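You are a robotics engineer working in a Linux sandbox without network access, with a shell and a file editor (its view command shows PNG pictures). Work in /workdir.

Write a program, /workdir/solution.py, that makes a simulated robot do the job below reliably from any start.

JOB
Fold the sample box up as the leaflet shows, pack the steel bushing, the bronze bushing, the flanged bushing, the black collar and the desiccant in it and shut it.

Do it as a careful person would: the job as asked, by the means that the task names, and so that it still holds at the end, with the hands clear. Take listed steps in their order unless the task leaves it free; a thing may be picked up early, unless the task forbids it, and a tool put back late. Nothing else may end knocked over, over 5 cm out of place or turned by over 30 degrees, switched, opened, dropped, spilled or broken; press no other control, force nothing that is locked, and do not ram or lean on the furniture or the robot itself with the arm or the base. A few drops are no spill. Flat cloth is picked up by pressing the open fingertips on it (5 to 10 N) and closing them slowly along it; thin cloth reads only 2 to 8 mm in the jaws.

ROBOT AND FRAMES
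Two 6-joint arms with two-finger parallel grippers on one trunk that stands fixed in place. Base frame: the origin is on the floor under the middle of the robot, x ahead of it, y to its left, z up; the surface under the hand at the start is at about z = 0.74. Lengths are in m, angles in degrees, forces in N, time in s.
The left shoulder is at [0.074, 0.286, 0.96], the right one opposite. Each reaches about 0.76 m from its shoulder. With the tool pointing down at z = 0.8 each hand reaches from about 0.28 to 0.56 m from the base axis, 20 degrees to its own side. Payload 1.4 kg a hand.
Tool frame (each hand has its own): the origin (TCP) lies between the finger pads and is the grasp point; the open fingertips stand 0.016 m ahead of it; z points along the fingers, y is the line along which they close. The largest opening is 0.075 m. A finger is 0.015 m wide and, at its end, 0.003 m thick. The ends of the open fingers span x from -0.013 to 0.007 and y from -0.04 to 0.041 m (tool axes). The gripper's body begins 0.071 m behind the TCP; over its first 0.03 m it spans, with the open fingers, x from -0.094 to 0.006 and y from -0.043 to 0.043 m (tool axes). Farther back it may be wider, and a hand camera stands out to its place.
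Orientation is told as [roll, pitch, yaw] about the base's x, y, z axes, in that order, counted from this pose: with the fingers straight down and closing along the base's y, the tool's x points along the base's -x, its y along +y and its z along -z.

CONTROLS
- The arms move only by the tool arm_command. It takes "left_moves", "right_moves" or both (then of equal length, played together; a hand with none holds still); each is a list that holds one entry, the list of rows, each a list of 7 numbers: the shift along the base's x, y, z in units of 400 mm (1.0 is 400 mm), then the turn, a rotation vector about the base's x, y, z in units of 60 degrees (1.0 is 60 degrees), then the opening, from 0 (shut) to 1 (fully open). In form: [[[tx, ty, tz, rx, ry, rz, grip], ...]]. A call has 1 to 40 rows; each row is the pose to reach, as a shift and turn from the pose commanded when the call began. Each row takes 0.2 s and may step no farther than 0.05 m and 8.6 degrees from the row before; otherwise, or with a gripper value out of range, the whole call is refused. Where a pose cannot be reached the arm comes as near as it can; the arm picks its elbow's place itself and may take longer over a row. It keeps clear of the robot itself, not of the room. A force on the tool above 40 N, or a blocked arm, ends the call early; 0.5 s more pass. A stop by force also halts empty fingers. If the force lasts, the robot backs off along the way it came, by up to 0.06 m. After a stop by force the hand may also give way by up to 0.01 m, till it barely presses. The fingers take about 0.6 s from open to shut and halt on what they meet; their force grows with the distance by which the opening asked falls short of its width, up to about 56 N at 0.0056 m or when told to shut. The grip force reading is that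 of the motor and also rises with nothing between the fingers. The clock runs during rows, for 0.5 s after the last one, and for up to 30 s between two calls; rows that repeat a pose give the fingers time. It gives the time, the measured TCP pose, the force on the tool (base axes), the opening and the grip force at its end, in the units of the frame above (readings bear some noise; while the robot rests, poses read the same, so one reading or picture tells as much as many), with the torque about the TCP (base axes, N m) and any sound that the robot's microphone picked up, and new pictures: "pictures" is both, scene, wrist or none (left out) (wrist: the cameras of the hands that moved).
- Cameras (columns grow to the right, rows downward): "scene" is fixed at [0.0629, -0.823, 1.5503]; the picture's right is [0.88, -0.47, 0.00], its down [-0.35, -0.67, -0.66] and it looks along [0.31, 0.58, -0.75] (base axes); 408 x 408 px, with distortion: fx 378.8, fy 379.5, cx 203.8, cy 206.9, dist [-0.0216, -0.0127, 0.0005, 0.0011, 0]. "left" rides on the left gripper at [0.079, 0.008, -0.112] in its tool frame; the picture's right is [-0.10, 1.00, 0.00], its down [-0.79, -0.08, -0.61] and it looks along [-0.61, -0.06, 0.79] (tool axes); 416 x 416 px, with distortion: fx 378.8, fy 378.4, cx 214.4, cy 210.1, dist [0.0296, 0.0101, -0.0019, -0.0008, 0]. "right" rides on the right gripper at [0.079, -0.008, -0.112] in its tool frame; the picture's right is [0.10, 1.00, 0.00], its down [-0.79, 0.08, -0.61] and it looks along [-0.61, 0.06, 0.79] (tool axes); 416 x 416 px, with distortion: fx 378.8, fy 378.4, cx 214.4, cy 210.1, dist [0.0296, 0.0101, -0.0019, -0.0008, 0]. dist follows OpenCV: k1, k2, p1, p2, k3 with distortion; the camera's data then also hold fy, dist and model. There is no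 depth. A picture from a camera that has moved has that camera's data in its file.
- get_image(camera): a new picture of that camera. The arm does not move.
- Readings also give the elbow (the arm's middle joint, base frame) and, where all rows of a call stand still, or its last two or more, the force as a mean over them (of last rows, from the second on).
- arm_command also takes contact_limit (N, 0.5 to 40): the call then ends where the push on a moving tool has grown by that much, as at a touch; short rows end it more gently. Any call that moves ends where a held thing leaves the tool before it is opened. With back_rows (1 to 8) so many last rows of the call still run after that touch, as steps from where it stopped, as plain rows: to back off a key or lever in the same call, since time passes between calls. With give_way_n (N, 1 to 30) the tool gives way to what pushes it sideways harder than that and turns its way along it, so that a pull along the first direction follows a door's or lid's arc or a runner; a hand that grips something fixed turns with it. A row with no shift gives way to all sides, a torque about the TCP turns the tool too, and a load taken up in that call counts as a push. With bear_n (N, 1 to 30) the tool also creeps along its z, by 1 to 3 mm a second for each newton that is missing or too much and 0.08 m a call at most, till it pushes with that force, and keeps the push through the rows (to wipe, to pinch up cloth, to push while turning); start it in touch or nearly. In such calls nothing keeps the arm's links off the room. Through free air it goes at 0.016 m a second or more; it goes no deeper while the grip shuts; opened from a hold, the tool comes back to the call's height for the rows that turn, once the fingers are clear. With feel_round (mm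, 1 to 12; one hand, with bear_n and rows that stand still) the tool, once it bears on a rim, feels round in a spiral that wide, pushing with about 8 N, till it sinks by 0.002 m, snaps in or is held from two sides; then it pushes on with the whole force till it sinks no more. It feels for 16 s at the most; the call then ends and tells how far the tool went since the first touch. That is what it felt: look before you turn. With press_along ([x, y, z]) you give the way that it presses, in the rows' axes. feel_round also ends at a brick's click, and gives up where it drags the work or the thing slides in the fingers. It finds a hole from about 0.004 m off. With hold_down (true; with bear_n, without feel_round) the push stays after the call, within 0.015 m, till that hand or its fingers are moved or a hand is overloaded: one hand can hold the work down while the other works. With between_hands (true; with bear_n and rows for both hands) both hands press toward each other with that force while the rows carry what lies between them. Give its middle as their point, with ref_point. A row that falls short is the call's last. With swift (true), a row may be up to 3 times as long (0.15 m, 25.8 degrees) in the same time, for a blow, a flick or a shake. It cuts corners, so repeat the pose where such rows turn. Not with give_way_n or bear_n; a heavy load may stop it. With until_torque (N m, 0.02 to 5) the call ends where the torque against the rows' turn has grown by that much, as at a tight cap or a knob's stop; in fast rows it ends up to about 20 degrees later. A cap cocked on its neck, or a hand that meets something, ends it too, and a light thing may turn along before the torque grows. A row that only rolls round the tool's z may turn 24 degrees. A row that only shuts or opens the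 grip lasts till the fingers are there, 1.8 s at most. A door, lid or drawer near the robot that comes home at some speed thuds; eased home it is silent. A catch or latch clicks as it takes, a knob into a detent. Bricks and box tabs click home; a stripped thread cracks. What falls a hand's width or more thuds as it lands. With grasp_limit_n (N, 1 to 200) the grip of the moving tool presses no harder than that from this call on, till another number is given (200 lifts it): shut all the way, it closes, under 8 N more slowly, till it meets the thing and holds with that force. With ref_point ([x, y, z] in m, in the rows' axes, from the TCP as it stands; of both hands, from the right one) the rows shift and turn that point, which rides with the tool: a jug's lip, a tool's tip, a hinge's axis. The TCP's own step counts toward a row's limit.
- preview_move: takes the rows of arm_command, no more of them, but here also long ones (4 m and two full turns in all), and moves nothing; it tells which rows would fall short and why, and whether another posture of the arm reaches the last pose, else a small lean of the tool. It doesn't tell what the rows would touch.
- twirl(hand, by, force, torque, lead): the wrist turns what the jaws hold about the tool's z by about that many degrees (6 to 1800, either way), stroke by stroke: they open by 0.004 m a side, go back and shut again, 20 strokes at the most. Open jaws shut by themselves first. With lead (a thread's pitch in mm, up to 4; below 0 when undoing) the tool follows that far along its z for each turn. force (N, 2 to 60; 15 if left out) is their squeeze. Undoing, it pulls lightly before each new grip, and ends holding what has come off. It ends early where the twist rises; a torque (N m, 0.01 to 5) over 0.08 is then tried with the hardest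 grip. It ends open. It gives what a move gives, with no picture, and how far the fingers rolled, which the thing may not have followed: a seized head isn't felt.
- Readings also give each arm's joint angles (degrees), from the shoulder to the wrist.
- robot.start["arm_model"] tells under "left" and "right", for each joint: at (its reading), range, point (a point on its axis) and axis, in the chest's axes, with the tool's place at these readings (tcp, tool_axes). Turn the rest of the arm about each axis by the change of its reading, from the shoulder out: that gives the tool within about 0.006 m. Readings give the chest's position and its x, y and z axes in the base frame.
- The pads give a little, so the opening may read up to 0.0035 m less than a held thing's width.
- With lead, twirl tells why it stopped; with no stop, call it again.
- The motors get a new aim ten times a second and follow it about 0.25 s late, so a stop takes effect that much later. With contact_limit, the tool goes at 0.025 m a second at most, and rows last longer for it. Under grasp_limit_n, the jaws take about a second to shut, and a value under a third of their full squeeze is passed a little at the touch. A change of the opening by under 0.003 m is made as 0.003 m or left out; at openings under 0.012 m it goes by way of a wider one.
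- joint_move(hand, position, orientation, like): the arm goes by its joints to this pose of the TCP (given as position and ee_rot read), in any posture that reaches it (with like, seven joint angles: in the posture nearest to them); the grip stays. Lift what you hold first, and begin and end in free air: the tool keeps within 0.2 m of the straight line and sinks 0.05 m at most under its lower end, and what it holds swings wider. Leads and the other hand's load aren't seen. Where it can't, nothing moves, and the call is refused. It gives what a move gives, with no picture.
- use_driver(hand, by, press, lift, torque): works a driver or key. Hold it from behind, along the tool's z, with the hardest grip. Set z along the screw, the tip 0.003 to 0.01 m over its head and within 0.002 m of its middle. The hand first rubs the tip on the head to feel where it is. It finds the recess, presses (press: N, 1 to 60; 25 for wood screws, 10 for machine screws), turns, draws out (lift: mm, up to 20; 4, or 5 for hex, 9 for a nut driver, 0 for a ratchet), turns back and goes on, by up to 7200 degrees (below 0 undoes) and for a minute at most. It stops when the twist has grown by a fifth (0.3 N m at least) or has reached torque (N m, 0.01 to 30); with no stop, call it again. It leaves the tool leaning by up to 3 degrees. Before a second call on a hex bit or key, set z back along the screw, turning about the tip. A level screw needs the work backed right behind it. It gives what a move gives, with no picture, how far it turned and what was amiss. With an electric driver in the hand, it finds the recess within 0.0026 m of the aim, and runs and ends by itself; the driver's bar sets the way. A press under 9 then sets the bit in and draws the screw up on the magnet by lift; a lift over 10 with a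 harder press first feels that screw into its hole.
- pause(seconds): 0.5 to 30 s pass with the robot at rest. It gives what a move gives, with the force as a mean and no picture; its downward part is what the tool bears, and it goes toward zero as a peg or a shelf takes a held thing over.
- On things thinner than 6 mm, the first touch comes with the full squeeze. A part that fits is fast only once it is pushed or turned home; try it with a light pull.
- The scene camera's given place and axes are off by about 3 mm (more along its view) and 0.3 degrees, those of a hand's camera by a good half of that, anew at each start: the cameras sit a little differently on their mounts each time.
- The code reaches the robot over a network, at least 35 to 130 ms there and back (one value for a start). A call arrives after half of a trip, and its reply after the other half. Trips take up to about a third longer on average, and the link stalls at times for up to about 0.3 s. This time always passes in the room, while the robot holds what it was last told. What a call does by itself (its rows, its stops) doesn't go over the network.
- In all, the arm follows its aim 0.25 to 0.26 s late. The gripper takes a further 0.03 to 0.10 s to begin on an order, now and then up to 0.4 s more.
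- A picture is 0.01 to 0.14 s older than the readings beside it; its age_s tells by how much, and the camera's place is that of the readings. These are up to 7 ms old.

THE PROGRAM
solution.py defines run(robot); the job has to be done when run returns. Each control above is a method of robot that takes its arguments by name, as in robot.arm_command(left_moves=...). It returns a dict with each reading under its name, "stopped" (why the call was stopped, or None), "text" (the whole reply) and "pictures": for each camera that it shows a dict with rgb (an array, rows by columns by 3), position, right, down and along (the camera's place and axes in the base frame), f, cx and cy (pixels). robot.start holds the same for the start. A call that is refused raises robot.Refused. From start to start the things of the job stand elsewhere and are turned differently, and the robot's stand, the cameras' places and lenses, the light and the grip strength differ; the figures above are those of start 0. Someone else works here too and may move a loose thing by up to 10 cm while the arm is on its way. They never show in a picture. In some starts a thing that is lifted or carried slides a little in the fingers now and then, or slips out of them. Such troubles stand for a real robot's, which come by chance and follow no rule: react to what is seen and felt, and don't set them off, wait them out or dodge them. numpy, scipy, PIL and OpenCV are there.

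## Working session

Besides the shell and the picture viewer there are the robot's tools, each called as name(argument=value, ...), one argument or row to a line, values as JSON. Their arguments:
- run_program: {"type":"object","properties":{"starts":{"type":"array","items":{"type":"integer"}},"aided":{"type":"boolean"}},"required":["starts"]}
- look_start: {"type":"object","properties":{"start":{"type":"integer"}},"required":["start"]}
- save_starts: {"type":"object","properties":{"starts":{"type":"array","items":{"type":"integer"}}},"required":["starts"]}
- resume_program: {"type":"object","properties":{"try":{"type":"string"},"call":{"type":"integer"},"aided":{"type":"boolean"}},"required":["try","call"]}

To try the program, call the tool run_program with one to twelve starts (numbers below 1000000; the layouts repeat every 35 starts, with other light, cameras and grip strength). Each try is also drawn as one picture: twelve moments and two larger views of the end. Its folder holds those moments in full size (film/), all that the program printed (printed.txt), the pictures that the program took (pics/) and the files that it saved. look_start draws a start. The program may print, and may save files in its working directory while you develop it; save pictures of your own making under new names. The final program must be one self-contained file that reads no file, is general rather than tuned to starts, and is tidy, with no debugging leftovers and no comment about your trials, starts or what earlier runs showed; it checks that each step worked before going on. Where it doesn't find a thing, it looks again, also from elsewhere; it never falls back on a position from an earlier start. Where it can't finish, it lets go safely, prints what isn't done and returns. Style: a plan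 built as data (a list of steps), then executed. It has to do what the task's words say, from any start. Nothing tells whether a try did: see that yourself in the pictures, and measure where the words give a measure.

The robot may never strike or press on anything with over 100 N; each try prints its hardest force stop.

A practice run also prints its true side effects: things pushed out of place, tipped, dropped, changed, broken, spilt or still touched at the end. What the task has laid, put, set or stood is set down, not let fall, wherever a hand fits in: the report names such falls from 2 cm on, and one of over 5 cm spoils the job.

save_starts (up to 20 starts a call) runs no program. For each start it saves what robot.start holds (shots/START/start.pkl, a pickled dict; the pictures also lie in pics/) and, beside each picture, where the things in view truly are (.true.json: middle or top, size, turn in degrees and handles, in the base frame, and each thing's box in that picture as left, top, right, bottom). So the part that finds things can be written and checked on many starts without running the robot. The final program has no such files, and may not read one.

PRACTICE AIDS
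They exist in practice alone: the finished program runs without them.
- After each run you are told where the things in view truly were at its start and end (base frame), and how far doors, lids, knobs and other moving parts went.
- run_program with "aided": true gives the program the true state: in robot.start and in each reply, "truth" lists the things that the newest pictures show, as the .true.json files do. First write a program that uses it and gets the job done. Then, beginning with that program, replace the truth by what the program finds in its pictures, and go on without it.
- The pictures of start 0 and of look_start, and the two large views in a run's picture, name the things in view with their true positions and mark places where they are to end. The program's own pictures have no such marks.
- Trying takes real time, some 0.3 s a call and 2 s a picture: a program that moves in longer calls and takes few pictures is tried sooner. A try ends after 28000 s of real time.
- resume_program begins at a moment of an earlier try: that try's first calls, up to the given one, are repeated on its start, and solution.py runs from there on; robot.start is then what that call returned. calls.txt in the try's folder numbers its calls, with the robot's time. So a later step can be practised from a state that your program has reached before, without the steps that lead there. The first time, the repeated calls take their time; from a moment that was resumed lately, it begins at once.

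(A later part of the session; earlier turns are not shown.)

View /workdir/v/a.png

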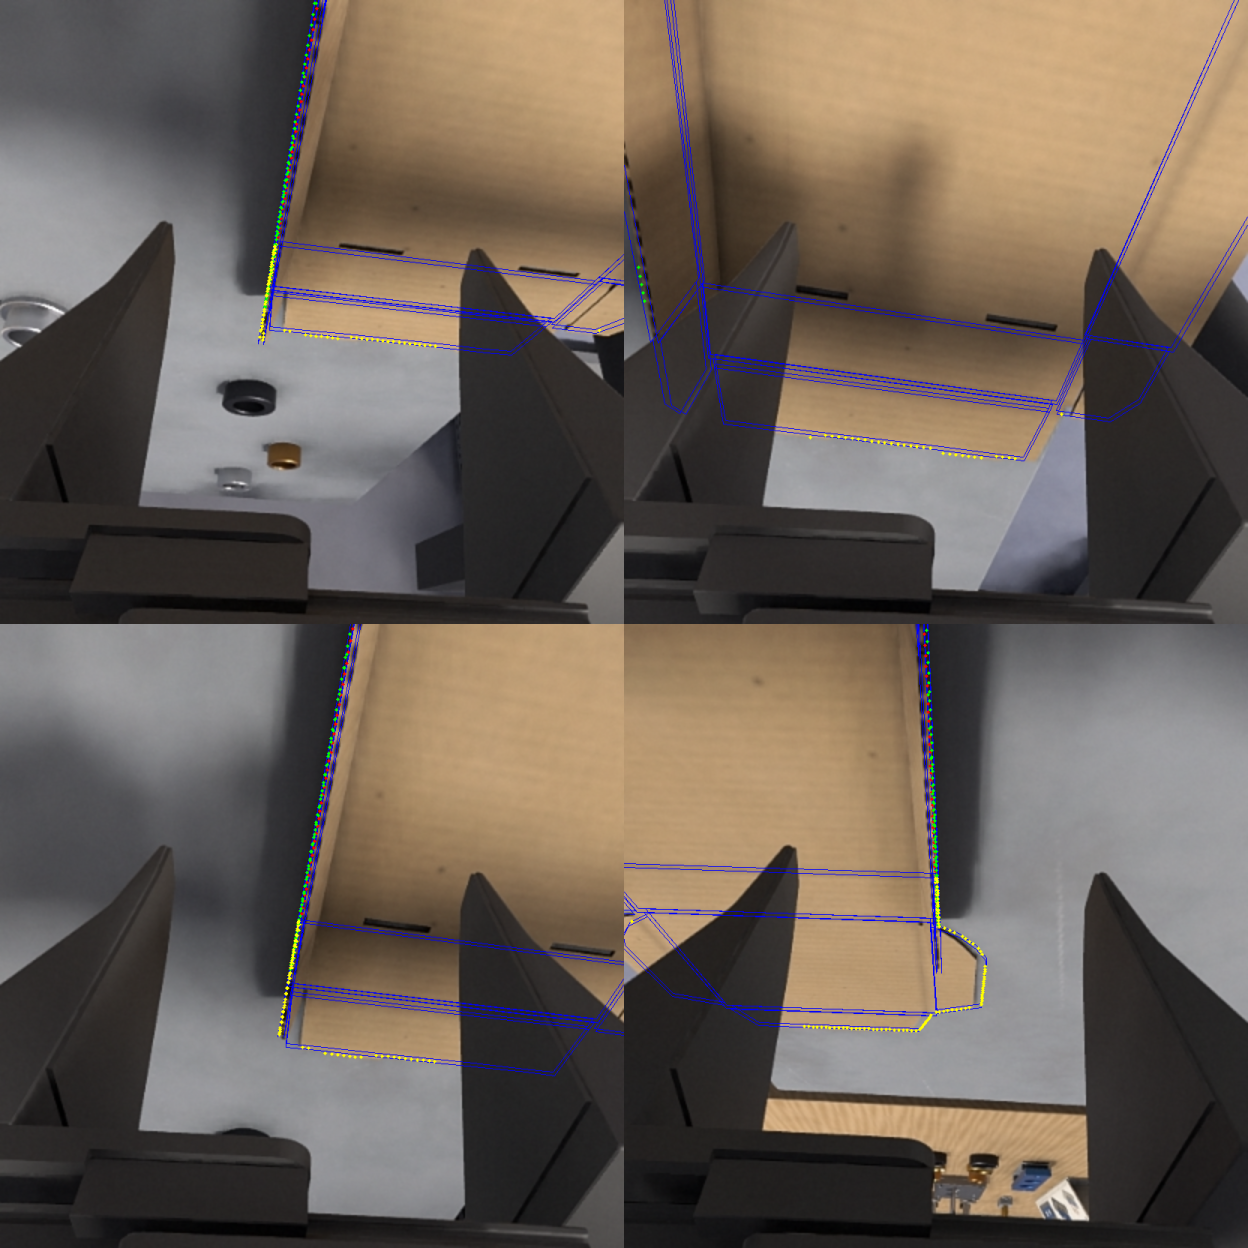

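```bash
cd /workdir; grep -n "call" runs/091_start0/log.txt | sed -n 7,9p; grep "bend\|sweep" runs/091_start0/trace.txt | awk '$2>480 && $2<730' | cut -c1-118 | grep -v travel
```

```text
17: 168 6 fold up the far side call 82 
41: 580 7 fold up the near side call 237 
52: 800 8 fold in the near back ear call 316 
210 497 r bend:1195/arrive:928 [113   1  48] w68.8 g0 [-2 -1 -1] |386 -289 1.8 0| fs=32
211 498 r bend:1196 [115   1  15] w68.8 g0 [0 0 2] |386 -289 1.8 0| fs=32
212 499 r bend:1196 [113   0  15] w68.8 g0 [-6  0  2] |386 -289 1.8 0| fs=32
213 504 r bend:1198 [100   1  15] w2.3 g34 [ 0  0 11] |386 -290 2.4 0| fs=84
214 509 r bend:1205 [72  0 12] w10.3 g38 [-7 -2 23] |369 -293 2.4 0| fs=126
216 523 r bend:1208 [101  -4  18] w2.3 g31 [-4  0  3] |389 -293 2.1 0| fs=86
217 525 r bend:1209 [105   0  89] w50.2 g0 [ 0  0 -2] |387 -294 2.5 0| fs=76
225 537 r sweep:1216/arrive:928 [88  1 70] w74.9 g0 [3 0 0] |387 -294 2.4 0| fs=76
226 539 r sweep:1217 [87  1 35] w74.9 g0 [ 0 -1  2] |387 -294 2.4 0| fs=76
227 540 r sweep:1217 [90  2 37] w74.9 g0 [ 2  0 -2] |387 -294 2.4 0| fs=76
228 542 r sweep:1219/bear:266 [84  2 24] w74.5 g0 [ 0 -1 21] |387 -294 2.4 0| fs=76
229 549 r sweep:1220 [58  3 16] w17.1 g1 [ 4 -1 10] |382 -294 2.9 0| fs=122
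231 564 r sweep:1223 [94  0 91] w74.9 g0 [-1  1 -2] |381 -294 2.8 0| fs=76
261 644 r bend:1195/arrive:928 [-116   -3   47] w71.8 g0 [-3  1  1] |380 -294 2.9 0| ns=15 fs=76
262 646 r bend:1196 [-120    0   22] w71.8 g0 [-1 -1  6] |381 -293 2.7 0| ns=15 fs=76
263 647 r bend:1196 [-116    1   22] w71.8 g0 [-2 -1 -1] |382 -293 2.7 0| ns=15 fs=76
264 665 r bend:1198 [-118    2   30] w24.3 g30 [-5 -3 19] |385 -291 2.8 0| ns=30 fs=75
265 667 r bend:1201 [-113    1   43] w12.2 g28 [-2  0  7] |385 -291 2.9 0| ns=50 fs=75
266 668 r bend:1201 [-103    0   53] w4.2 g21 [0 0 1] |383 -292 3.2 0| ns=76 fs=75
267 672 r bend:1205 [-59   0  40] w2.3 g30 [-4  0  6] |380 -293 3.5 0| ns=134 fs=75
269 686 r bend:1208 [-102    0   55] w2.3 g30 [ 1 -1  2] |374 -292 3.2 0| ns=86 fs=75
270 688 r bend:1209 [-96  -5  95] w50.2 g0 [ 0  0 -1] |375 -292 3.2 0| ns=80 fs=75
```

```bash
cd /workdir; for r in 091_start33 091_start19 090_start2 090_start34; do echo $r; grep "roll_in\|seat_tabs" runs/$r/trace.txt | grep -v "travel" | sed -n 2,11p | cut -d' ' -f2- | sed 's/roll_in:[0-9]*//; s/lock_front:[0-9]*//' | cut -c1-125; done
```

```text
091_start33
1418 l / [-65  98  70] w71.6 g0 [-1  1 -2] |428 -231 1.5 0| fr=35 top=4 in=82 ns=81 nfe=83 nbe=81 fs=80 ffe=82 fbe=81
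1421 l / [-67  69  90] w71.9 g1 [-3  8  2] |428 -231 1.5 0| fr=81 top=4 in=82 ns=80 nfe=88 nbe=81 fs=78 ffe=87 fbe=81
1424 l / [-66  73  83] w43.6 g1 [0 2 2] |428 -231 1.5 0| fr=90 top=4 in=82 ns=80 nfe=90 nbe=81 fs=78 ffe=90 fbe=81
1427 l / [-68  57  75] w37.6 g0 [-4  7  3] |428 -231 1.6 0| fr=90 top=5 in=88 ns=80 nfe=90 nbe=81 fs=79 ffe=91 fbe=81
1430 l / [-70  46  72] w37.6 g0 [-2  3  5] |428 -231 1.6 0| fr=91 top=6 in=97 ns=80 nfe=91 nbe=81 fs=80 ffe=91 fbe=81
1434 l / [-70  48  66] w33.0 g3 [ 2 -4  8] |428 -231 1.6 0| fr=91 top=8 in=107 ns=82 nfe=91 nbe=81 fs=82 ffe=91 fbe=81
1437 l / [-68  54  65] w26.1 g9 [ 1 -6  8] |428 -231 1.6 0| fr=90 top=8 in=116 ns=83 nfe=90 nbe=81 fs=83 ffe=90 fbe=81
1440 l / [-68  59  64] w14.5 g34 [ 2 -4 10] |428 -231 1.6 0| fr=90 top=20 in=126 ns=86 nfe=90 nbe=81 fs=86 ffe=90 fbe=81
1534 l / [-66  94  78] w71.9 g0 [-3  3  3] |424 -231 2.1 0| fr=50 top=6 in=82 ns=81 nfe=83 nbe=81 fs=80 ffe=82 fbe=81
1535 l / [-65  94  78] w71.9 g0 [-1  2  1] |424 -231 2.1 0| fr=50 top=6 in=82 ns=81 nfe=83 nbe=81 fs=80 ffe=82 fbe=81
091_start19
1288 l / [-55 101  63] w72.0 g0 [ 0  1 -1] |416 -231 1.7 0| fr=34 top=9 in=73 ns=81 nfe=83 nbe=82 fs=77 ffe=82 fbe=80
1290 l / [-60  70  85] w72.3 g1 [-4 10  2] |416 -231 1.8 0| fr=83 top=9 in=73 ns=80 nfe=88 nbe=82 fs=76 ffe=82 fbe=80
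1294 l / [-56  75  77] w41.1 g1 [0 2 2] |416 -231 1.7 0| fr=91 top=8 in=70 ns=80 nfe=91 nbe=82 fs=76 ffe=95 fbe=80
1297 l / [-62  62  72] w38.1 g0 [-4  9  3] |416 -231 1.6 0| fr=92 top=9 in=77 ns=80 nfe=97 nbe=82 fs=78 ffe=95 fbe=80
1301 l / [-65  54  76] w35.7 g3 [-4  9  6] |416 -231 1.6 0| fr=91 top=10 in=86 ns=80 nfe=97 nbe=82 fs=80 ffe=95 fbe=80
1304 l / [-63  56  72] w33.6 g4 [-1  2 10] |416 -231 1.6 0| fr=91 top=9 in=93 ns=81 nfe=96 nbe=82 fs=81 ffe=95 fbe=80
1307 l / [-62  65  71] w17.7 g11 [ 1 -5 13] |416 -231 1.6 0| fr=90 top=11 in=105 ns=82 nfe=90 nbe=82 fs=82 ffe=95 fbe=80
1311 l / [-62  67  71] w11.4 g50 [-2  0 12] |416 -231 1.6 0| fr=91 top=11 in=115 ns=83 nfe=91 nbe=82 fs=83 ffe=95 fbe=80
1314 l / [-62  65  71] w16.2 g4 [-3  2 15] |416 -231 1.6 0| fr=91 top=12 in=106 ns=83 nfe=91 nbe=82 fs=82 ffe=95 fbe=80
1321 r /seat_tabs:1341 [-18 -59  17] w0.0 g21 [-2 -1  3] |416 -231 1.6 0| fr=91 top=12 in=114 ns=84 nfe=91 nbe=82 fs=84 ffe=9
090_start2
1390 l / [-64 106  66] w71.9 g0 [-1  2 -2] |384 -225 1.1 0| fr=32 top=27 in=55 ns=82 nfe=81 nbe=82 fs=82 ffe=83 fbe=81
1392 l / [-66  76  85] w72.3 g1 [-3  9  3] |384 -225 1.1 0| fr=83 top=27 in=55 ns=80 nfe=88 nbe=82 fs=81 ffe=83 fbe=81
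1396 l / [-63  81  78] w43.6 g1 [0 2 2] |384 -225 1.3 0| fr=91 top=26 in=55 ns=80 nfe=94 nbe=82 fs=81 ffe=93 fbe=81
1399 l / [-68  67  69] w38.0 g0 [-3  7  2] |384 -225 1.3 0| fr=91 top=29 in=65 ns=80 nfe=94 nbe=82 fs=81 ffe=94 fbe=81
1402 l / [-70  59  66] w37.6 g0 [-4 10  5] |384 -225 1.3 0| fr=91 top=29 in=80 ns=82 nfe=93 nbe=82 fs=82 ffe=94 fbe=81
1405 l / [-68  62  54] w32.0 g1 [ 0  0 12] |384 -225 1.3 0| fr=91 top=34 in=95 ns=84 nfe=92 nbe=82 fs=82 ffe=92 fbe=81
1409 l / [-67  70  52] w20.1 g11 [ 1 -6  8] |384 -225 1.3 0| fr=89 top=41 in=110 ns=86 nfe=90 nbe=82 fs=82 ffe=90 fbe=81
1412 l / [-67  74  51] w8.3 g44 [-2  0  6] |384 -225 1.0 0| fr=91 top=56 in=123 ns=88 nfe=90 nbe=82 fs=82 ffe=90 fbe=81
1420 l / [-65  71  37] w15.8 g2 [-4  6  4] |384 -225 1.1 0| fr=90 top=48 in=120 ns=88 nfe=90 nbe=82 fs=82 ffe=90 fbe=81
1424 r /seat_tabs:1327 [-22 -58  20] w0.0 g22 [ 0 -1  6] |384 -225 1.1 0| fr=91 top=58 in=121 ns=88 nfe=90 nbe=82 fs=82 ffe=9
090_start34
1204 l / [-56 114  59] w72.4 g0 [ 2 -3 -4] |392 -222 2.6 0| fr=34 top=22 in=60 ns=82 nfe=82 nbe=82 fs=82 ffe=82 fbe=81
1206 l / [-57  82  81] w72.5 g1 [-3  9  2] |392 -222 2.6 0| fr=82 top=22 in=60 ns=80 nfe=88 nbe=82 fs=81 ffe=82 fbe=81
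1210 l / [-54  89  73] w41.6 g1 [-1  2  2] |392 -222 2.7 0| fr=88 top=22 in=60 ns=80 nfe=90 nbe=82 fs=81 ffe=82 fbe=81
1213 l / [-58  74  64] w38.9 g0 [-4  8  2] |392 -222 2.7 0| fr=90 top=26 in=69 ns=80 nfe=93 nbe=82 fs=81 ffe=82 fbe=81
1216 l / [-60  67  63] w35.8 g0 [-4  9  5] |392 -223 2.7 0| fr=91 top=25 in=84 ns=82 nfe=93 nbe=82 fs=82 ffe=82 fbe=81
1221 l / [-57  70  48] w31.0 g6 [-1  1  3] |392 -223 2.7 0| fr=90 top=32 in=104 ns=84 nfe=91 nbe=82 fs=84 ffe=82 fbe=81
1224 l / [-59  71  36] w32.0 g0 [-2  5  6] |392 -223 2.7 0| fr=89 top=38 in=108 ns=86 nfe=90 nbe=82 fs=86 ffe=82 fbe=81
1227 l / [-58  81  29] w10.6 g9 [0 0 0] |392 -223 2.7 0| fr=91 top=54 in=122 ns=88 nfe=90 nbe=82 fs=88 ffe=82 fbe=81
1230 l / [-58  82  29] w8.3 g38 [ 4 -6  0] |392 -222 2.7 0| fr=91 top=58 in=121 ns=88 nfe=90 nbe=82 fs=88 ffe=82 fbe=81
1234 l / [-58  79  27] w15.8 g2 [-3  3  2] |392 -222 2.7 0| fr=90 top=50 in=120 ns=88 nfe=90 nbe=82 fs=88 ffe=82 fbe=81
```

```bash
cd /workdir; for r in 090_start2 090_start34 090_start43 090_start7 091_start33 091_start4 091_start3 091_start0; do echo $r; a=$(grep " 12 crease" runs/$r/log.txt | awk '{print $1}'); b=$(grep " 13 raise" runs/$r/log.txt | awk '{print $1}'); awk -v a=$a -v b=$b '$2>=a && $2<=b' runs/$r/trace.txt | grep "bend" | grep -v "travel\|arrive" | tail -n +3 | sed 's/ ns=.*//; s/bend:[0-9]*//' | cut -d' ' -f4- | tail -8; done
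```

```text
090_start2
 [-24 141  51] w2.3 g33 [2 0 5] |380 -297 -0.7 0| top=16 in=69
 [-17 138  93] w49.8 g0 [ 0  0 -1] |380 -309 -0.3 0| top=7 in=38
 [-24 157  29] w51.5 g0 [0 0 3] |387 -285 0.5 0| top=7 in=38
 [-26 156  29] w51.5 g0 [-4  0  1] |387 -285 0.5 0| top=7 in=38
 [-36 149  21] w2.0 g58 [-1 -1  4] |384 -276 0.0 0| top=16 in=72
 [-30 111  21] w2.3 g35 [-4  0 13] |384 -292 -0.9 0| top=49 in=94
 [-33 135  20] w2.3 g36 [-3 -2  9] |384 -291 -0.6 0| top=20 in=66
 [-19 141  92] w50.5 g0 [ 0  0 -2] |385 -295 -0.9 0| top=21 in=55
090_start34
 [ -8 148  94] w49.9 g0 [-1  0 -1] |389 -310 -0.6 0| top=4 in=36
 [-15 167  27] w53.8 g0 [ 1 -1  2] |399 -279 0.8 0| top=4 in=36
 [-16 167  26] w53.8 g0 [ 4  2 -1] |399 -279 0.8 0| top=4 in=36
 [-16 164  21] w25.6 g3 [ 0 -1  3] |398 -278 0.5 0| top=5 in=50
 [-17 160  25] w2.2 g53 [-2  0  0] |397 -269 0.5 0| fr=2 top=13 in=72
 [-15 117  21] w2.0 g53 [-3  2 11] |398 -284 0.6 0| top=42 in=102
 [-16 146  20] w2.2 g53 [-4 -2  9] |398 -285 0.3 0| top=16 in=69
 [-13 151  91] w49.7 g0 [-1  1 -2] |398 -286 0.3 0| top=18 in=60
090_start43
 [-30 156  18] w75.0 g0 [0 0 4] |388 -294 1.1 0| top=4 in=16
 [-30 157  18] w75.0 g0 [-2 -1  4] |388 -294 1.1 0| top=4 in=16
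 [-29 161  26] w23.2 g30 [ 0  2 19] |389 -296 1.1 0| top=4 in=36
 [-30 149  41] w4.7 g15 [ 1 -1 11] |389 -296 1.1 0| top=11 in=68
 [-30 144  42] w2.5 g30 [4 1 4] |389 -296 1.3 0| top=10 in=75
 [-26 105  29] w2.5 g30 [-1  1 10] |389 -296 1.3 0| top=9 in=136
 [-30 144  40] w2.2 g29 [-4  0 12] |390 -295 1.8 0| in=85
 [-26 146  91] w50.2 g0 [-1  0 -1] |390 -295 1.8 0| top=3 in=82
090_start7
 [-27 151  53] w5.0 g42 [4 2 3] |384 -292 0.0 0| top=16 in=43
 [-22 138  92] w50.5 g0 [ 0  0 -1] |385 -305 0.3 0| top=5 in=21
 [-26 146  18] w72.0 g0 [0 1 2] |385 -305 0.2 0| top=5 in=21
 [-26 147  19] w72.0 g0 [ 2  1 -2] |385 -305 0.2 0| top=5 in=21
 [-27 137  19] w2.2 g51 [ 0  0 10] |384 -303 -0.2 0| top=13 in=71
 [-24 107  37] w2.1 g51 [-8 -2 22] |385 -309 0.9 0| fr=20 top=43 in=82
 [-27 132  20] w2.1 g52 [-4 -2 10] |387 -308 1.5 1| top=20 in=64
 [-24 137  92] w50.5 g0 [-1  0 -1] |388 -323 1.9 0| fr=5 top=20 in=48
091_start33
 [-14 148  92] w50.2 g0 [-1  0 -1] |409 -307 1.0 0| top=3 in=20
 [-20 158  17] w74.9 g0 [1 0 4] |400 -291 0.3 0| top=3 in=20
 [-19 157  18] w74.9 g0 [5 2 1] |400 -291 0.3 0| top=3 in=20
 [-17 157  33] w13.5 g28 [ 0  0 17] |401 -293 0.3 0| top=6 in=50
 [-18 143  41] w2.3 g51 [ 4  0 10] |401 -293 0.3 0| top=9 in=76
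 [-16  96  27] w2.0 g50 [-3  0 12] |401 -293 0.3 0| top=8 in=137
 [-18 142  40] w2.0 g50 [-2 -2 11] |401 -292 0.2 0| in=86
 [-13 146  91] w50.2 g0 [ 0  1 -2] |401 -292 0.2 0| in=82
091_start4
 [-18 149  22] w38.0 g8 [0 0 4] |375 -293 2.6 0| in=22
 [-16 150  31] w19.8 g34 [-1  4 16] |376 -297 2.6 0| in=28
 [-16 150  40] w13.3 g30 [0 1 7] |376 -297 2.6 0| top=4 in=36
 [-17 142  51] w6.8 g30 [2 1 3] |376 -297 2.6 0| top=10 in=50
 [-17 129  57] w3.0 g30 [4 1 4] |376 -297 2.6 0| top=10 in=70
 [-10  89  36] w2.3 g31 [-2 -1 12] |375 -297 2.6 0| top=4 in=142
 [-17 128  56] w2.3 g30 [-2 -1 12] |376 -296 2.7 0| in=86
 [-14 130  96] w50.2 g0 [ 0  0 -3] |376 -296 2.7 0| in=85
091_start3
 [-14 139  92] w50.4 g0 [ 0  1 -2] |394 -311 3.9 0| top=5 in=32
 [-18 155  23] w59.0 g0 [1 0 2] |388 -289 0.2 0| top=5 in=32
 [-19 154  24] w59.0 g0 [ 4  2 -1] |388 -289 0.2 0| top=5 in=32
 [-28 143  20] w6.8 g3 [0 0 2] |386 -285 0.3 0| top=12 in=67
 [-26 146  21] w2.2 g36 [-1 -1  2] |387 -281 0.3 0| top=14 in=72
 [-23 115  18] w2.2 g36 [-4  2 13] |386 -290 -0.6 0| top=54 in=90
 [-25 136  21] w2.2 g36 [-4 -1 10] |386 -291 -0.6 0| top=22 in=63
 [-15 143  91] w50.4 g0 [ 0  1 -2] |386 -295 -0.8 0| top=24 in=52
091_start0
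 [-21 155  28] w50.9 g0 [1 0 1] |389 -288 0.3 0| top=4 in=40
 [-23 154  29] w50.9 g0 [ 1  0 -2] |389 -288 0.3 0| top=4 in=40
 [-29 144  28] w5.7 g3 [0 1 2] |388 -287 0.9 0| top=9 in=71
 [-28 147  29] w2.3 g37 [ 0 -1  1] |388 -282 0.9 0| top=11 in=76
 [-22 114  20] w2.3 g37 [-5  3 11] |388 -287 0.0 0| top=9 in=136
 [-26 141  26] w2.3 g37 [-4 -2 11] |388 -288 -0.3 0| in=86
 [-26 132  19] w41.8 g0 [ 0 -1  1] |388 -290 -0.3 0| top=2 in=82
 [-20 146  90] w49.8 g0 [-1  1 -2] |388 -290 -0.3 0| top=2 in=82
```

```bash
cd /workdir && ls && wc -l p*.py dev.py && cat mk.sh && cat p0_head.py p1_arm.py
```

```text
an1.py
an2.py
an3.py
an4.py
an5.py
camutil.py
dev.py
dry.py
e.py
e1.py
e2.py
e_lid.py
e_lock.py
e_pack.py
ed.py
exp1.py
exp2.py
exp3.py
exp4.py
kin.py
lg.sh
lib0.py
mk.sh
mont.py
motion.py
old
p0_head.py
p1_arm.py
p2_box.py
p3_see.py
p4_job.py
p5_fold.py
p6_shut.py
p7_pack.py
pics
pre.py
rep.py
runs
shots
solution.py
start0
sv.py
t1.py
t10.py
t11.py
t12.py
t13.py
t14.py
t15.py
t16.py
t17.py
t18.py
t19.py
t2.py
t20.py
t21.py
t22.py
t23.py
t24.py
t25.py
t26.py
t27.py
t28.py
t29.py
t3.py
t30.py
t31.py
t32.py
t33.py
t34.py
t35.py
t36.py
t37.py
t38.py
t4.py
t5.py
t6.py
t7.py
t8.py
t9.py
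tr.sh
truthutil.py
v
vis0.py
x1.py
   53 p0_head.py
  274 p1_arm.py
   80 p2_box.py
  382 p3_see.py
  197 p4_job.py
  293 p5_fold.py
  206 p6_shut.py
  183 p7_pack.py
   84 pre.py
   95 dev.py
 1847 total
# sh mk.sh            -> final program;  sh mk.sh dev LAST TRIES [folder step] -> with logging
cat p0_head.py p1_arm.py p2_box.py p3_see.py p4_job.py p5_fold.py p6_shut.py p7_pack.py > solution.py
if [ "$1" = dev ]; then cat dev.py >> solution.py; echo "LAST,TRIES=${2:-99},${3:-3}" >> solution.py
 if [ -n "$4" ]; then d=$(ls -d /workdir/runs/$4); echo "RESUME=('$d',$5)" >> solution.py; echo $d; grep -h "^ *[0-9]* $5 " $d/log.txt; else echo "RESUME=None" >> solution.py; fi; fi
"""Folds the sample box from its flat blank, packs the five parts and shuts the lid."""
import contextlib
import copy
import functools
import re
from collections import namedtuple

import cv2
import numpy as np
from scipy.optimize import linear_sum_assignment
from scipy.spatial.transform import Rotation as Rot

X, Y, Z = np.eye(3)
MM = 0.001
TABLE = 0.74
DOWN = np.diag([-1., 1, -1])
TIP = np.array([0, 0, 0.016])
OPEN = 75.
NONE = np.zeros(3)


class Trouble(Exception):
    """A step cannot go on."""


class Stopped(Trouble):
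    """The robot ended a move early, on the way to the way point with this number."""

    def __init__(self, why, way_point):
        super().__init__(why)
        self.way_point = way_point


def cos(deg): return np.cos(np.radians(deg))
def sin(deg): return np.sin(np.radians(deg))
def unit(v): return np.asarray(v, float) / np.linalg.norm(v)
def angle_of(x, y): return np.degrees(np.arctan2(y, x))
def rotvec(R): return Rot.from_matrix(R).as_rotvec()
def from_rpy(rpy): return Rot.from_euler('xyz', rpy, degrees=True).as_matrix() @ DOWN
def to_rpy(R): return Rot.from_matrix(R @ DOWN).as_euler('xyz', degrees=True)


def about(a, rad):
    """Rotation about the unit axis a."""
    K = np.array([[0, -a[2], a[1]], [a[2], 0, -a[0]], [-a[1], a[0], 0]])
    return np.eye(3) + np.sin(rad) * K + (1 - np.cos(rad)) * K @ K


def turn(axis, deg): return about(unit(axis), np.radians(deg))
def facing(heading, tilt): return turn(Z, heading) @ turn(Y, -tilt) @ DOWN
def above(w, mm, **more): return dict(w, p=w['p'] + mm * MM * Z, **more)
def drawn_back(w, mm, **more): return dict(w, p=w['p'] - mm * MM * w['R'][:, 2], **more)


# ---------------------------------------------------------------- arms

LAG = np.radians([0.3, 1.25, 0.7, 0.9, 0.7, 0.7])      # friction keeps a joint this far behind its aim
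PLAY = np.radians([0.15, 0.04, 0.04, 0.07, 0.1, 0.06])  # backlash between motor and link
HOME = np.radians([0, 32, 70, 78, 90, 0])              # in this posture the TCP is about where it is read, whatever the offsets
STIFF = np.array([80, 80, 80, 10, 10, 10.])            # N m per radian
STRAIGHT = np.radians(17)                              # the elbow's reading with the arm stretched out
MAX_LEAD = 0.09                                        # m; an aim much farther ahead counts as a blocked arm
HULL = MM * np.array([(x, y, z) for x in (-94, 6) for y in (-43, 43) for z in (-87, -117)]
                     + [(x, y, z) for x, z in ((62, -138), (98, -113), (112, -133), (75, -160)) for y in (-25, 25)])


class Arm:
    """Kinematics of one arm. Poses are those of the point between the fingertips."""
    JOINTS = [0, 1, 3, 4, 5, 6]

    def __init__(self, start, hand):
        model, chest = start['arm_model'][hand], np.array(start['chest position'])
        pick = lambda key: np.array(model[key])[self.JOINTS]
        self.hand = hand
        self.zero, self.range = np.radians(pick('at')), np.radians(pick('range'))
        self.range[2, 0] = STRAIGHT
        self.points = pick('point') + chest
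        self.axes = np.array([unit(a) for a in pick('axis')])
        self.tcp = np.array(model['tcp']) + chest
        self.tool = Rot.from_matrix(np.array(model['tool_axes']).T).as_matrix()
        self.home, _, points, axes = self.chain(HOME)
        self.levers = np.cross(axes, self.home - points)
        self.calibrate(np.zeros(6), NONE)
        self.q, self.side = self.zero.copy(), np.zeros(6)
        self.read(start)
        self.grip = self.width
        self.forget(self.q)

    def calibrate(self, offset, stray):
        self.offset, self.shift = offset.copy(), stray + self.home - self.chain(HOME + offset)[0]

    def forget(self, aim):
        self.aim, self.goal, self.push, self.push_at, self.moment = aim.copy(), None, np.zeros(3), 0., np.zeros(3)

    def chain(self, q):
        """TCP, tool axes, and each joint's point and axis."""
        R, t, points, axes = np.eye(3), np.zeros(3), [], []
        for p, a, d in zip(self.points, self.axes, q - self.zero):
            points.append(R @ p + t)
            axes.append(R @ a)
            Q = about(a, d)
            t, R = t + R @ (p - Q @ p), R @ Q
        return R @ self.tcp + t, R @ self.tool, np.array(points), np.array(axes)

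    def solve(self, tcp, R, q):
        """Joint angles near q for a TCP pose, and what is left of the error."""
        for _ in range(40):
            p, Q, points, axes = self.chain(q)
            e = np.r_[tcp - p, 0.2 * rotvec(R @ Q.T)]
            if np.linalg.norm(e) < 1e-5:
                break
            J = np.vstack([np.cross(axes, p - points).T, 0.2 * axes.T])
            d = np.linalg.solve(J.T @ J + 1e-5 * np.eye(6), J.T @ e)
            q = np.clip(q + d * min(1, 0.4 / np.abs(d).max()), *self.range.T)
        return q, np.linalg.norm(e)

    def true_chain(self, q):
        tcp, R, points, axes = self.chain(q)
        return tcp + self.shift, R, points + self.shift, axes

    def true_solve(self, p, R, q):
        return self.solve(p - R @ TIP - self.shift, R, q)

    def read(self, reply):
        get = lambda key: reply[f'{self.hand}_{key}']
        self.readings = np.array(get('joint angles'))
        q = self.solve(np.array(get('position')), from_rpy(get('ee_rot')), np.radians(self.readings[self.JOINTS]))[0]
        self.side = np.clip(self.side + (q - self.q) / np.radians(0.3), -1, 1)
        self.q, self.width, self.force = q, get('grip_width') / MM, np.array(get('contact_force'))

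    def bias(self, q):
        """True minus read joint angles: the offsets and the wrist's sag under its own weight."""
        p, R, P, A = self.chain(q)
        moment = np.cross(6.9 * (p + R @ [-0.04, 0, -0.10] - P[3]) + 3.9 * (P[5] - P[3]) + 2.2 * (P[4] - P[3]), -Z)
        return self.offset + np.radians(0.6) * (A[3] @ moment) * np.eye(6)[3]

    def true_q(self):
        return self.q + self.bias(self.q) - PLAY * self.side

    def pose(self):
        p, R = self.true_chain(self.true_q())[:2]
        return p + R @ TIP, R

    def bearing(self, p):
        return angle_of(*(p[:2] - self.points[0][:2]))

    def seed(self, p):
        """An elbow-up posture facing p."""
        return np.radians([self.bearing(p) * self.axes[0][2], 50, 70, 60, 90, 0])

    def posture(self, w):
        return self.true_solve(w['p'], w['R'], self.seed(w['p']))[0]

    def reach(self, poses):
        """How many of the poses the arm can pass through, clear of its limits, its mount and the table."""
        q = self.seed(poses[0]['p'])
        for n, w in enumerate(poses):
            q, miss = self.true_solve(w['p'], w['R'], q)
            read = q - self.offset
            margin = np.minimum(read - self.range[:, 0], self.range[:, 1] - read).min()
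            wrist = np.linalg.norm((self.chain(q)[2][3] - self.points[0])[:2])
            low = (w['p'] + HULL @ w['R'].T)[:, 2].min()
            if miss > MM or margin < np.radians(4) or wrist < 0.215 or low < TABLE + 0.008:
                return n
        return len(poses)

    def plan(self, way, step, twist):
        """Joint aims for way points. The aims lead by the friction lag and by the give that yields the push asked for."""
        p, R = self.goal or self.pose()
        grip, push, at, moment = self.grip, self.push, self.push_at, self.moment
        q = self.true_solve(p, R, self.true_q())[0]
        read, side, rows = q - self.bias(q), self.side.copy(), []
        for number, w in enumerate(way):
            p1, R1, grip1 = np.array(w.get('p', p), float), w.get('R', R), w.get('grip', grip)
            push1, at1, moment1 = np.array(w.get('push', push), float), w.get('at', at), np.array(w.get('moment', moment), float)
            d = rotvec(R1 @ R.T)
            n = int(np.ceil(max(w.get('rows', 1), np.linalg.norm(p1 - p) / step, np.degrees(np.linalg.norm(d)) / twist)))
            for f in np.arange(1, n + 1) / n:
                pk, Rk = p + (p1 - p) * f, Rot.from_rotvec(d * f).as_matrix() @ R
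                q, miss = self.true_solve(pk, Rk, q)
                if miss > 2 * MM and not w.get('rough'):
                    raise Trouble(f'the {self.hand} arm does not reach {pk.round(3)}')
                last, read = read, q - self.bias(q)
                side = np.clip(side + (read - last) / np.radians(0.1), -1, 1)
                points, axes = self.true_chain(q)[2:]
                torque = np.cross(axes, pk + Rk[:, 1] * (at + (at1 - at) * f) * MM - points) @ (push + (push1 - push) * f)
                give = (torque + axes @ (moment + (moment1 - moment) * f)) / STIFF
                give /= max(1, np.linalg.norm(give @ np.cross(axes, pk - Rk @ TIP - points)) / MAX_LEAD)
                rows.append((read + (LAG + PLAY) * side + give, grip + (grip1 - grip) * f if w.get('ramp') else grip1, number))
            p, R, grip, push, at, moment = p1, R1, grip1, push1, at1, moment1
        self.goal, self.push, self.push_at, self.moment, self.wanted = (p, R), push, at, moment, read
        return rows

    def trim(self):
        """An aim that takes out what is left between the wanted and the read joint angles."""
        e, lead = self.wanted + PLAY * self.side - self.q, self.aim - self.q
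        nudge = np.where(lead * e > 0, self.aim + e, self.q + e + LAG * np.sign(e))
        return [(np.where(np.abs(e) > np.radians(0.12), nudge, self.q + 0.5 * lead), self.grip, 0)] * 2


class Hand:
    """Moves one arm of the robot through way points: dicts of p, R, grip (mm), push (N), at (mm along the jaws), rows."""

    def __init__(self, job, name):
        self.job, self.robot, self.name = job, job.robot, name
        self.arm, self.adrift = Arm(job.robot.start, name), True

    def send(self, rows, **options):
        arm, fine, q0 = self.arm, [], self.arm.aim
        for q, grip, number in rows:
            q = np.clip(q, arm.range[:, 0] + 0.01, arm.range[:, 1] - 0.01)
            (p0, R0), (p1, R1) = arm.chain(q0)[:2], arm.chain(q)[:2]
            n = int(max(np.linalg.norm(p1 - p0) / 0.045, np.degrees(np.linalg.norm(rotvec(R1 @ R0.T))) / 8)) + 1
            fine += [(q0 + (q - q0) * k / n, grip, number) for k in range(1, n + 1)]
            q0 = q
        for i in range(0, len(fine), 40):
            p0, R0 = arm.chain(arm.aim)[:2]
            moves = []
            for q, grip, _ in fine[i:i + 40]:
                p, R = arm.chain(q)[:2]
                moves.append([*((p - p0) / 0.4).tolist(), *(np.degrees(rotvec(R @ R0.T)) / 60).tolist(),
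                              float(np.clip(grip / OPEN, 0, 1))])
            arm.aim, arm.grip = q, grip
            reply = self.job.take(self.robot.arm_command(**{self.name + '_moves': [moves]}, **options))
            cut = reply['stopped'] or next((reply[k] for k in reply if 'reach' in k), None)
            if cut:
                arm.forget(arm.q)
                self.adrift = True
                if reply['stopped']:
                    for other in self.job.hands.values():
                        other.resume()
                row = re.search(r'row (\d+)', str(cut))
                raise Stopped(cut, fine[min(i + int(row[1]) if row else i + 1, len(fine)) - 1][2])

    def resume(self):
        """A stop makes both hands let off; one that was bearing on something takes that up again."""
        arm = self.arm
        arm.aim, self.adrift = arm.q.copy(), True
        if arm.push.any():
            self.move(dict(rows=3))

    def move(self, *way, settle=0, step=0.03, twist=6, **options):
        rows = self.arm.plan(way, step, twist)
        self.send(rows + rows[-1:] * (3 if settle else 0), **options)
        for _ in range(settle):
            self.send(self.arm.trim())

    def persist(self, *way, **options):
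        """A move at the card that goes on where the card slides off the fingers, and after a single jolt."""
        arm, full, jolts = self.arm, [], 0
        state = dict(self.here(), grip=arm.grip, push=arm.push, at=arm.push_at, moment=arm.moment)
        for w in way:
            state.update({key: w[key] for key in state if key in w})
            full.append({**w, **state})
        for _ in range(5):
            try:
                return self.move(*full, **options)
            except Stopped as stop:
                jolts += 'held thing' not in str(stop)
                if jolts > 1:
                    raise
                full = full[stop.way_point:]

    def bear(self, w, force, at=0):
        """Touches down gently at the way point, then presses down with that force."""
        self.persist(dict(w, rows=3), dict(push=-4 * Z, at=at, rows=4), dict(push=-force * Z, rows=3))

    def anchor(self):
        """Makes the commanded pose known again, by a small absolute move."""
        arm = self.arm
        p, R = arm.chain(arm.q)[:2]
        p = p + 5 * MM * Z
        with contextlib.suppress(self.robot.Refused):
            self.job.take(self.robot.joint_move(hand=self.name, position=p.tolist(), orientation=to_rpy(R).tolist(),
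                                                like=arm.readings.tolist()))
            arm.forget(arm.solve(p, R, arm.q)[0])
            self.adrift = False

    def here(self):
        return dict(zip('pR', self.arm.goal or self.arm.pose()))

    def travel(self, w, height=60, settle=0):
        """Goes to a way point by the joints, at least so high (mm) and as much higher as it takes to pass over everything."""
        arm, start, grip = self.arm, self.here(), w.get('grip', self.arm.grip)
        q0, q1, path = arm.true_q(), arm.posture(w), []
        for f in np.linspace(0, 1, int(np.abs(q1 - q0).max() / 0.08) + 2)[1:-1]:
            p, R = arm.true_chain(q0 + (q1 - q0) * f)[:2]
            path.append(dict(p=p + R @ TIP, R=R, grip=grip, rough=True))
        path = [dict(start, push=NONE, moment=NONE, rough=True), *path, dict(p=w['p'], R=w['R'], grip=grip, rough=True)]
        for level in TABLE + np.arange(height, 280, 15) * MM:
            way = [above(v, max(0, level - v['p'][2]) / MM) for v in path]
            if all(self.job.room(v, max(grip, arm.width)) > 11 for v in way[1:-1]):
                break
        if self.adrift:
            self.move(way[0])
            self.anchor()
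        self.move(*way, w, step=0.04, twist=7.5, settle=settle)

    def choose(self, options, poses):
        """The first of the options with which the most of its poses are in reach, and how many these are."""
        best = -1, None
        for option in options:
            way = poses(option)
            n = self.arm.reach(way)
            if n > best[0]:
                best = n, option
            if n == len(way):
                break
        return best[::-1]

    def jaws(self, width, force=None):
        """Opens or shuts the fingers where the hand stands, till they rest."""
        options = dict(grasp_limit_n=force) if force else {}
        for _ in range(4):
            before = self.arm.width
            self.send([(self.arm.aim, width, 0)], **options)
            if abs(self.arm.width - before) < 1.5 or abs(self.arm.width - width) < 3.5:
                break

    def pinch(self, force, low, high, what):
        self.jaws(0, force)
        if not low < self.arm.width < high:
            raise Trouble(f'the {self.name} hand has missed the {what}')

    def wait(self, seconds):
        self.job.take(self.robot.pause(seconds=seconds))
```

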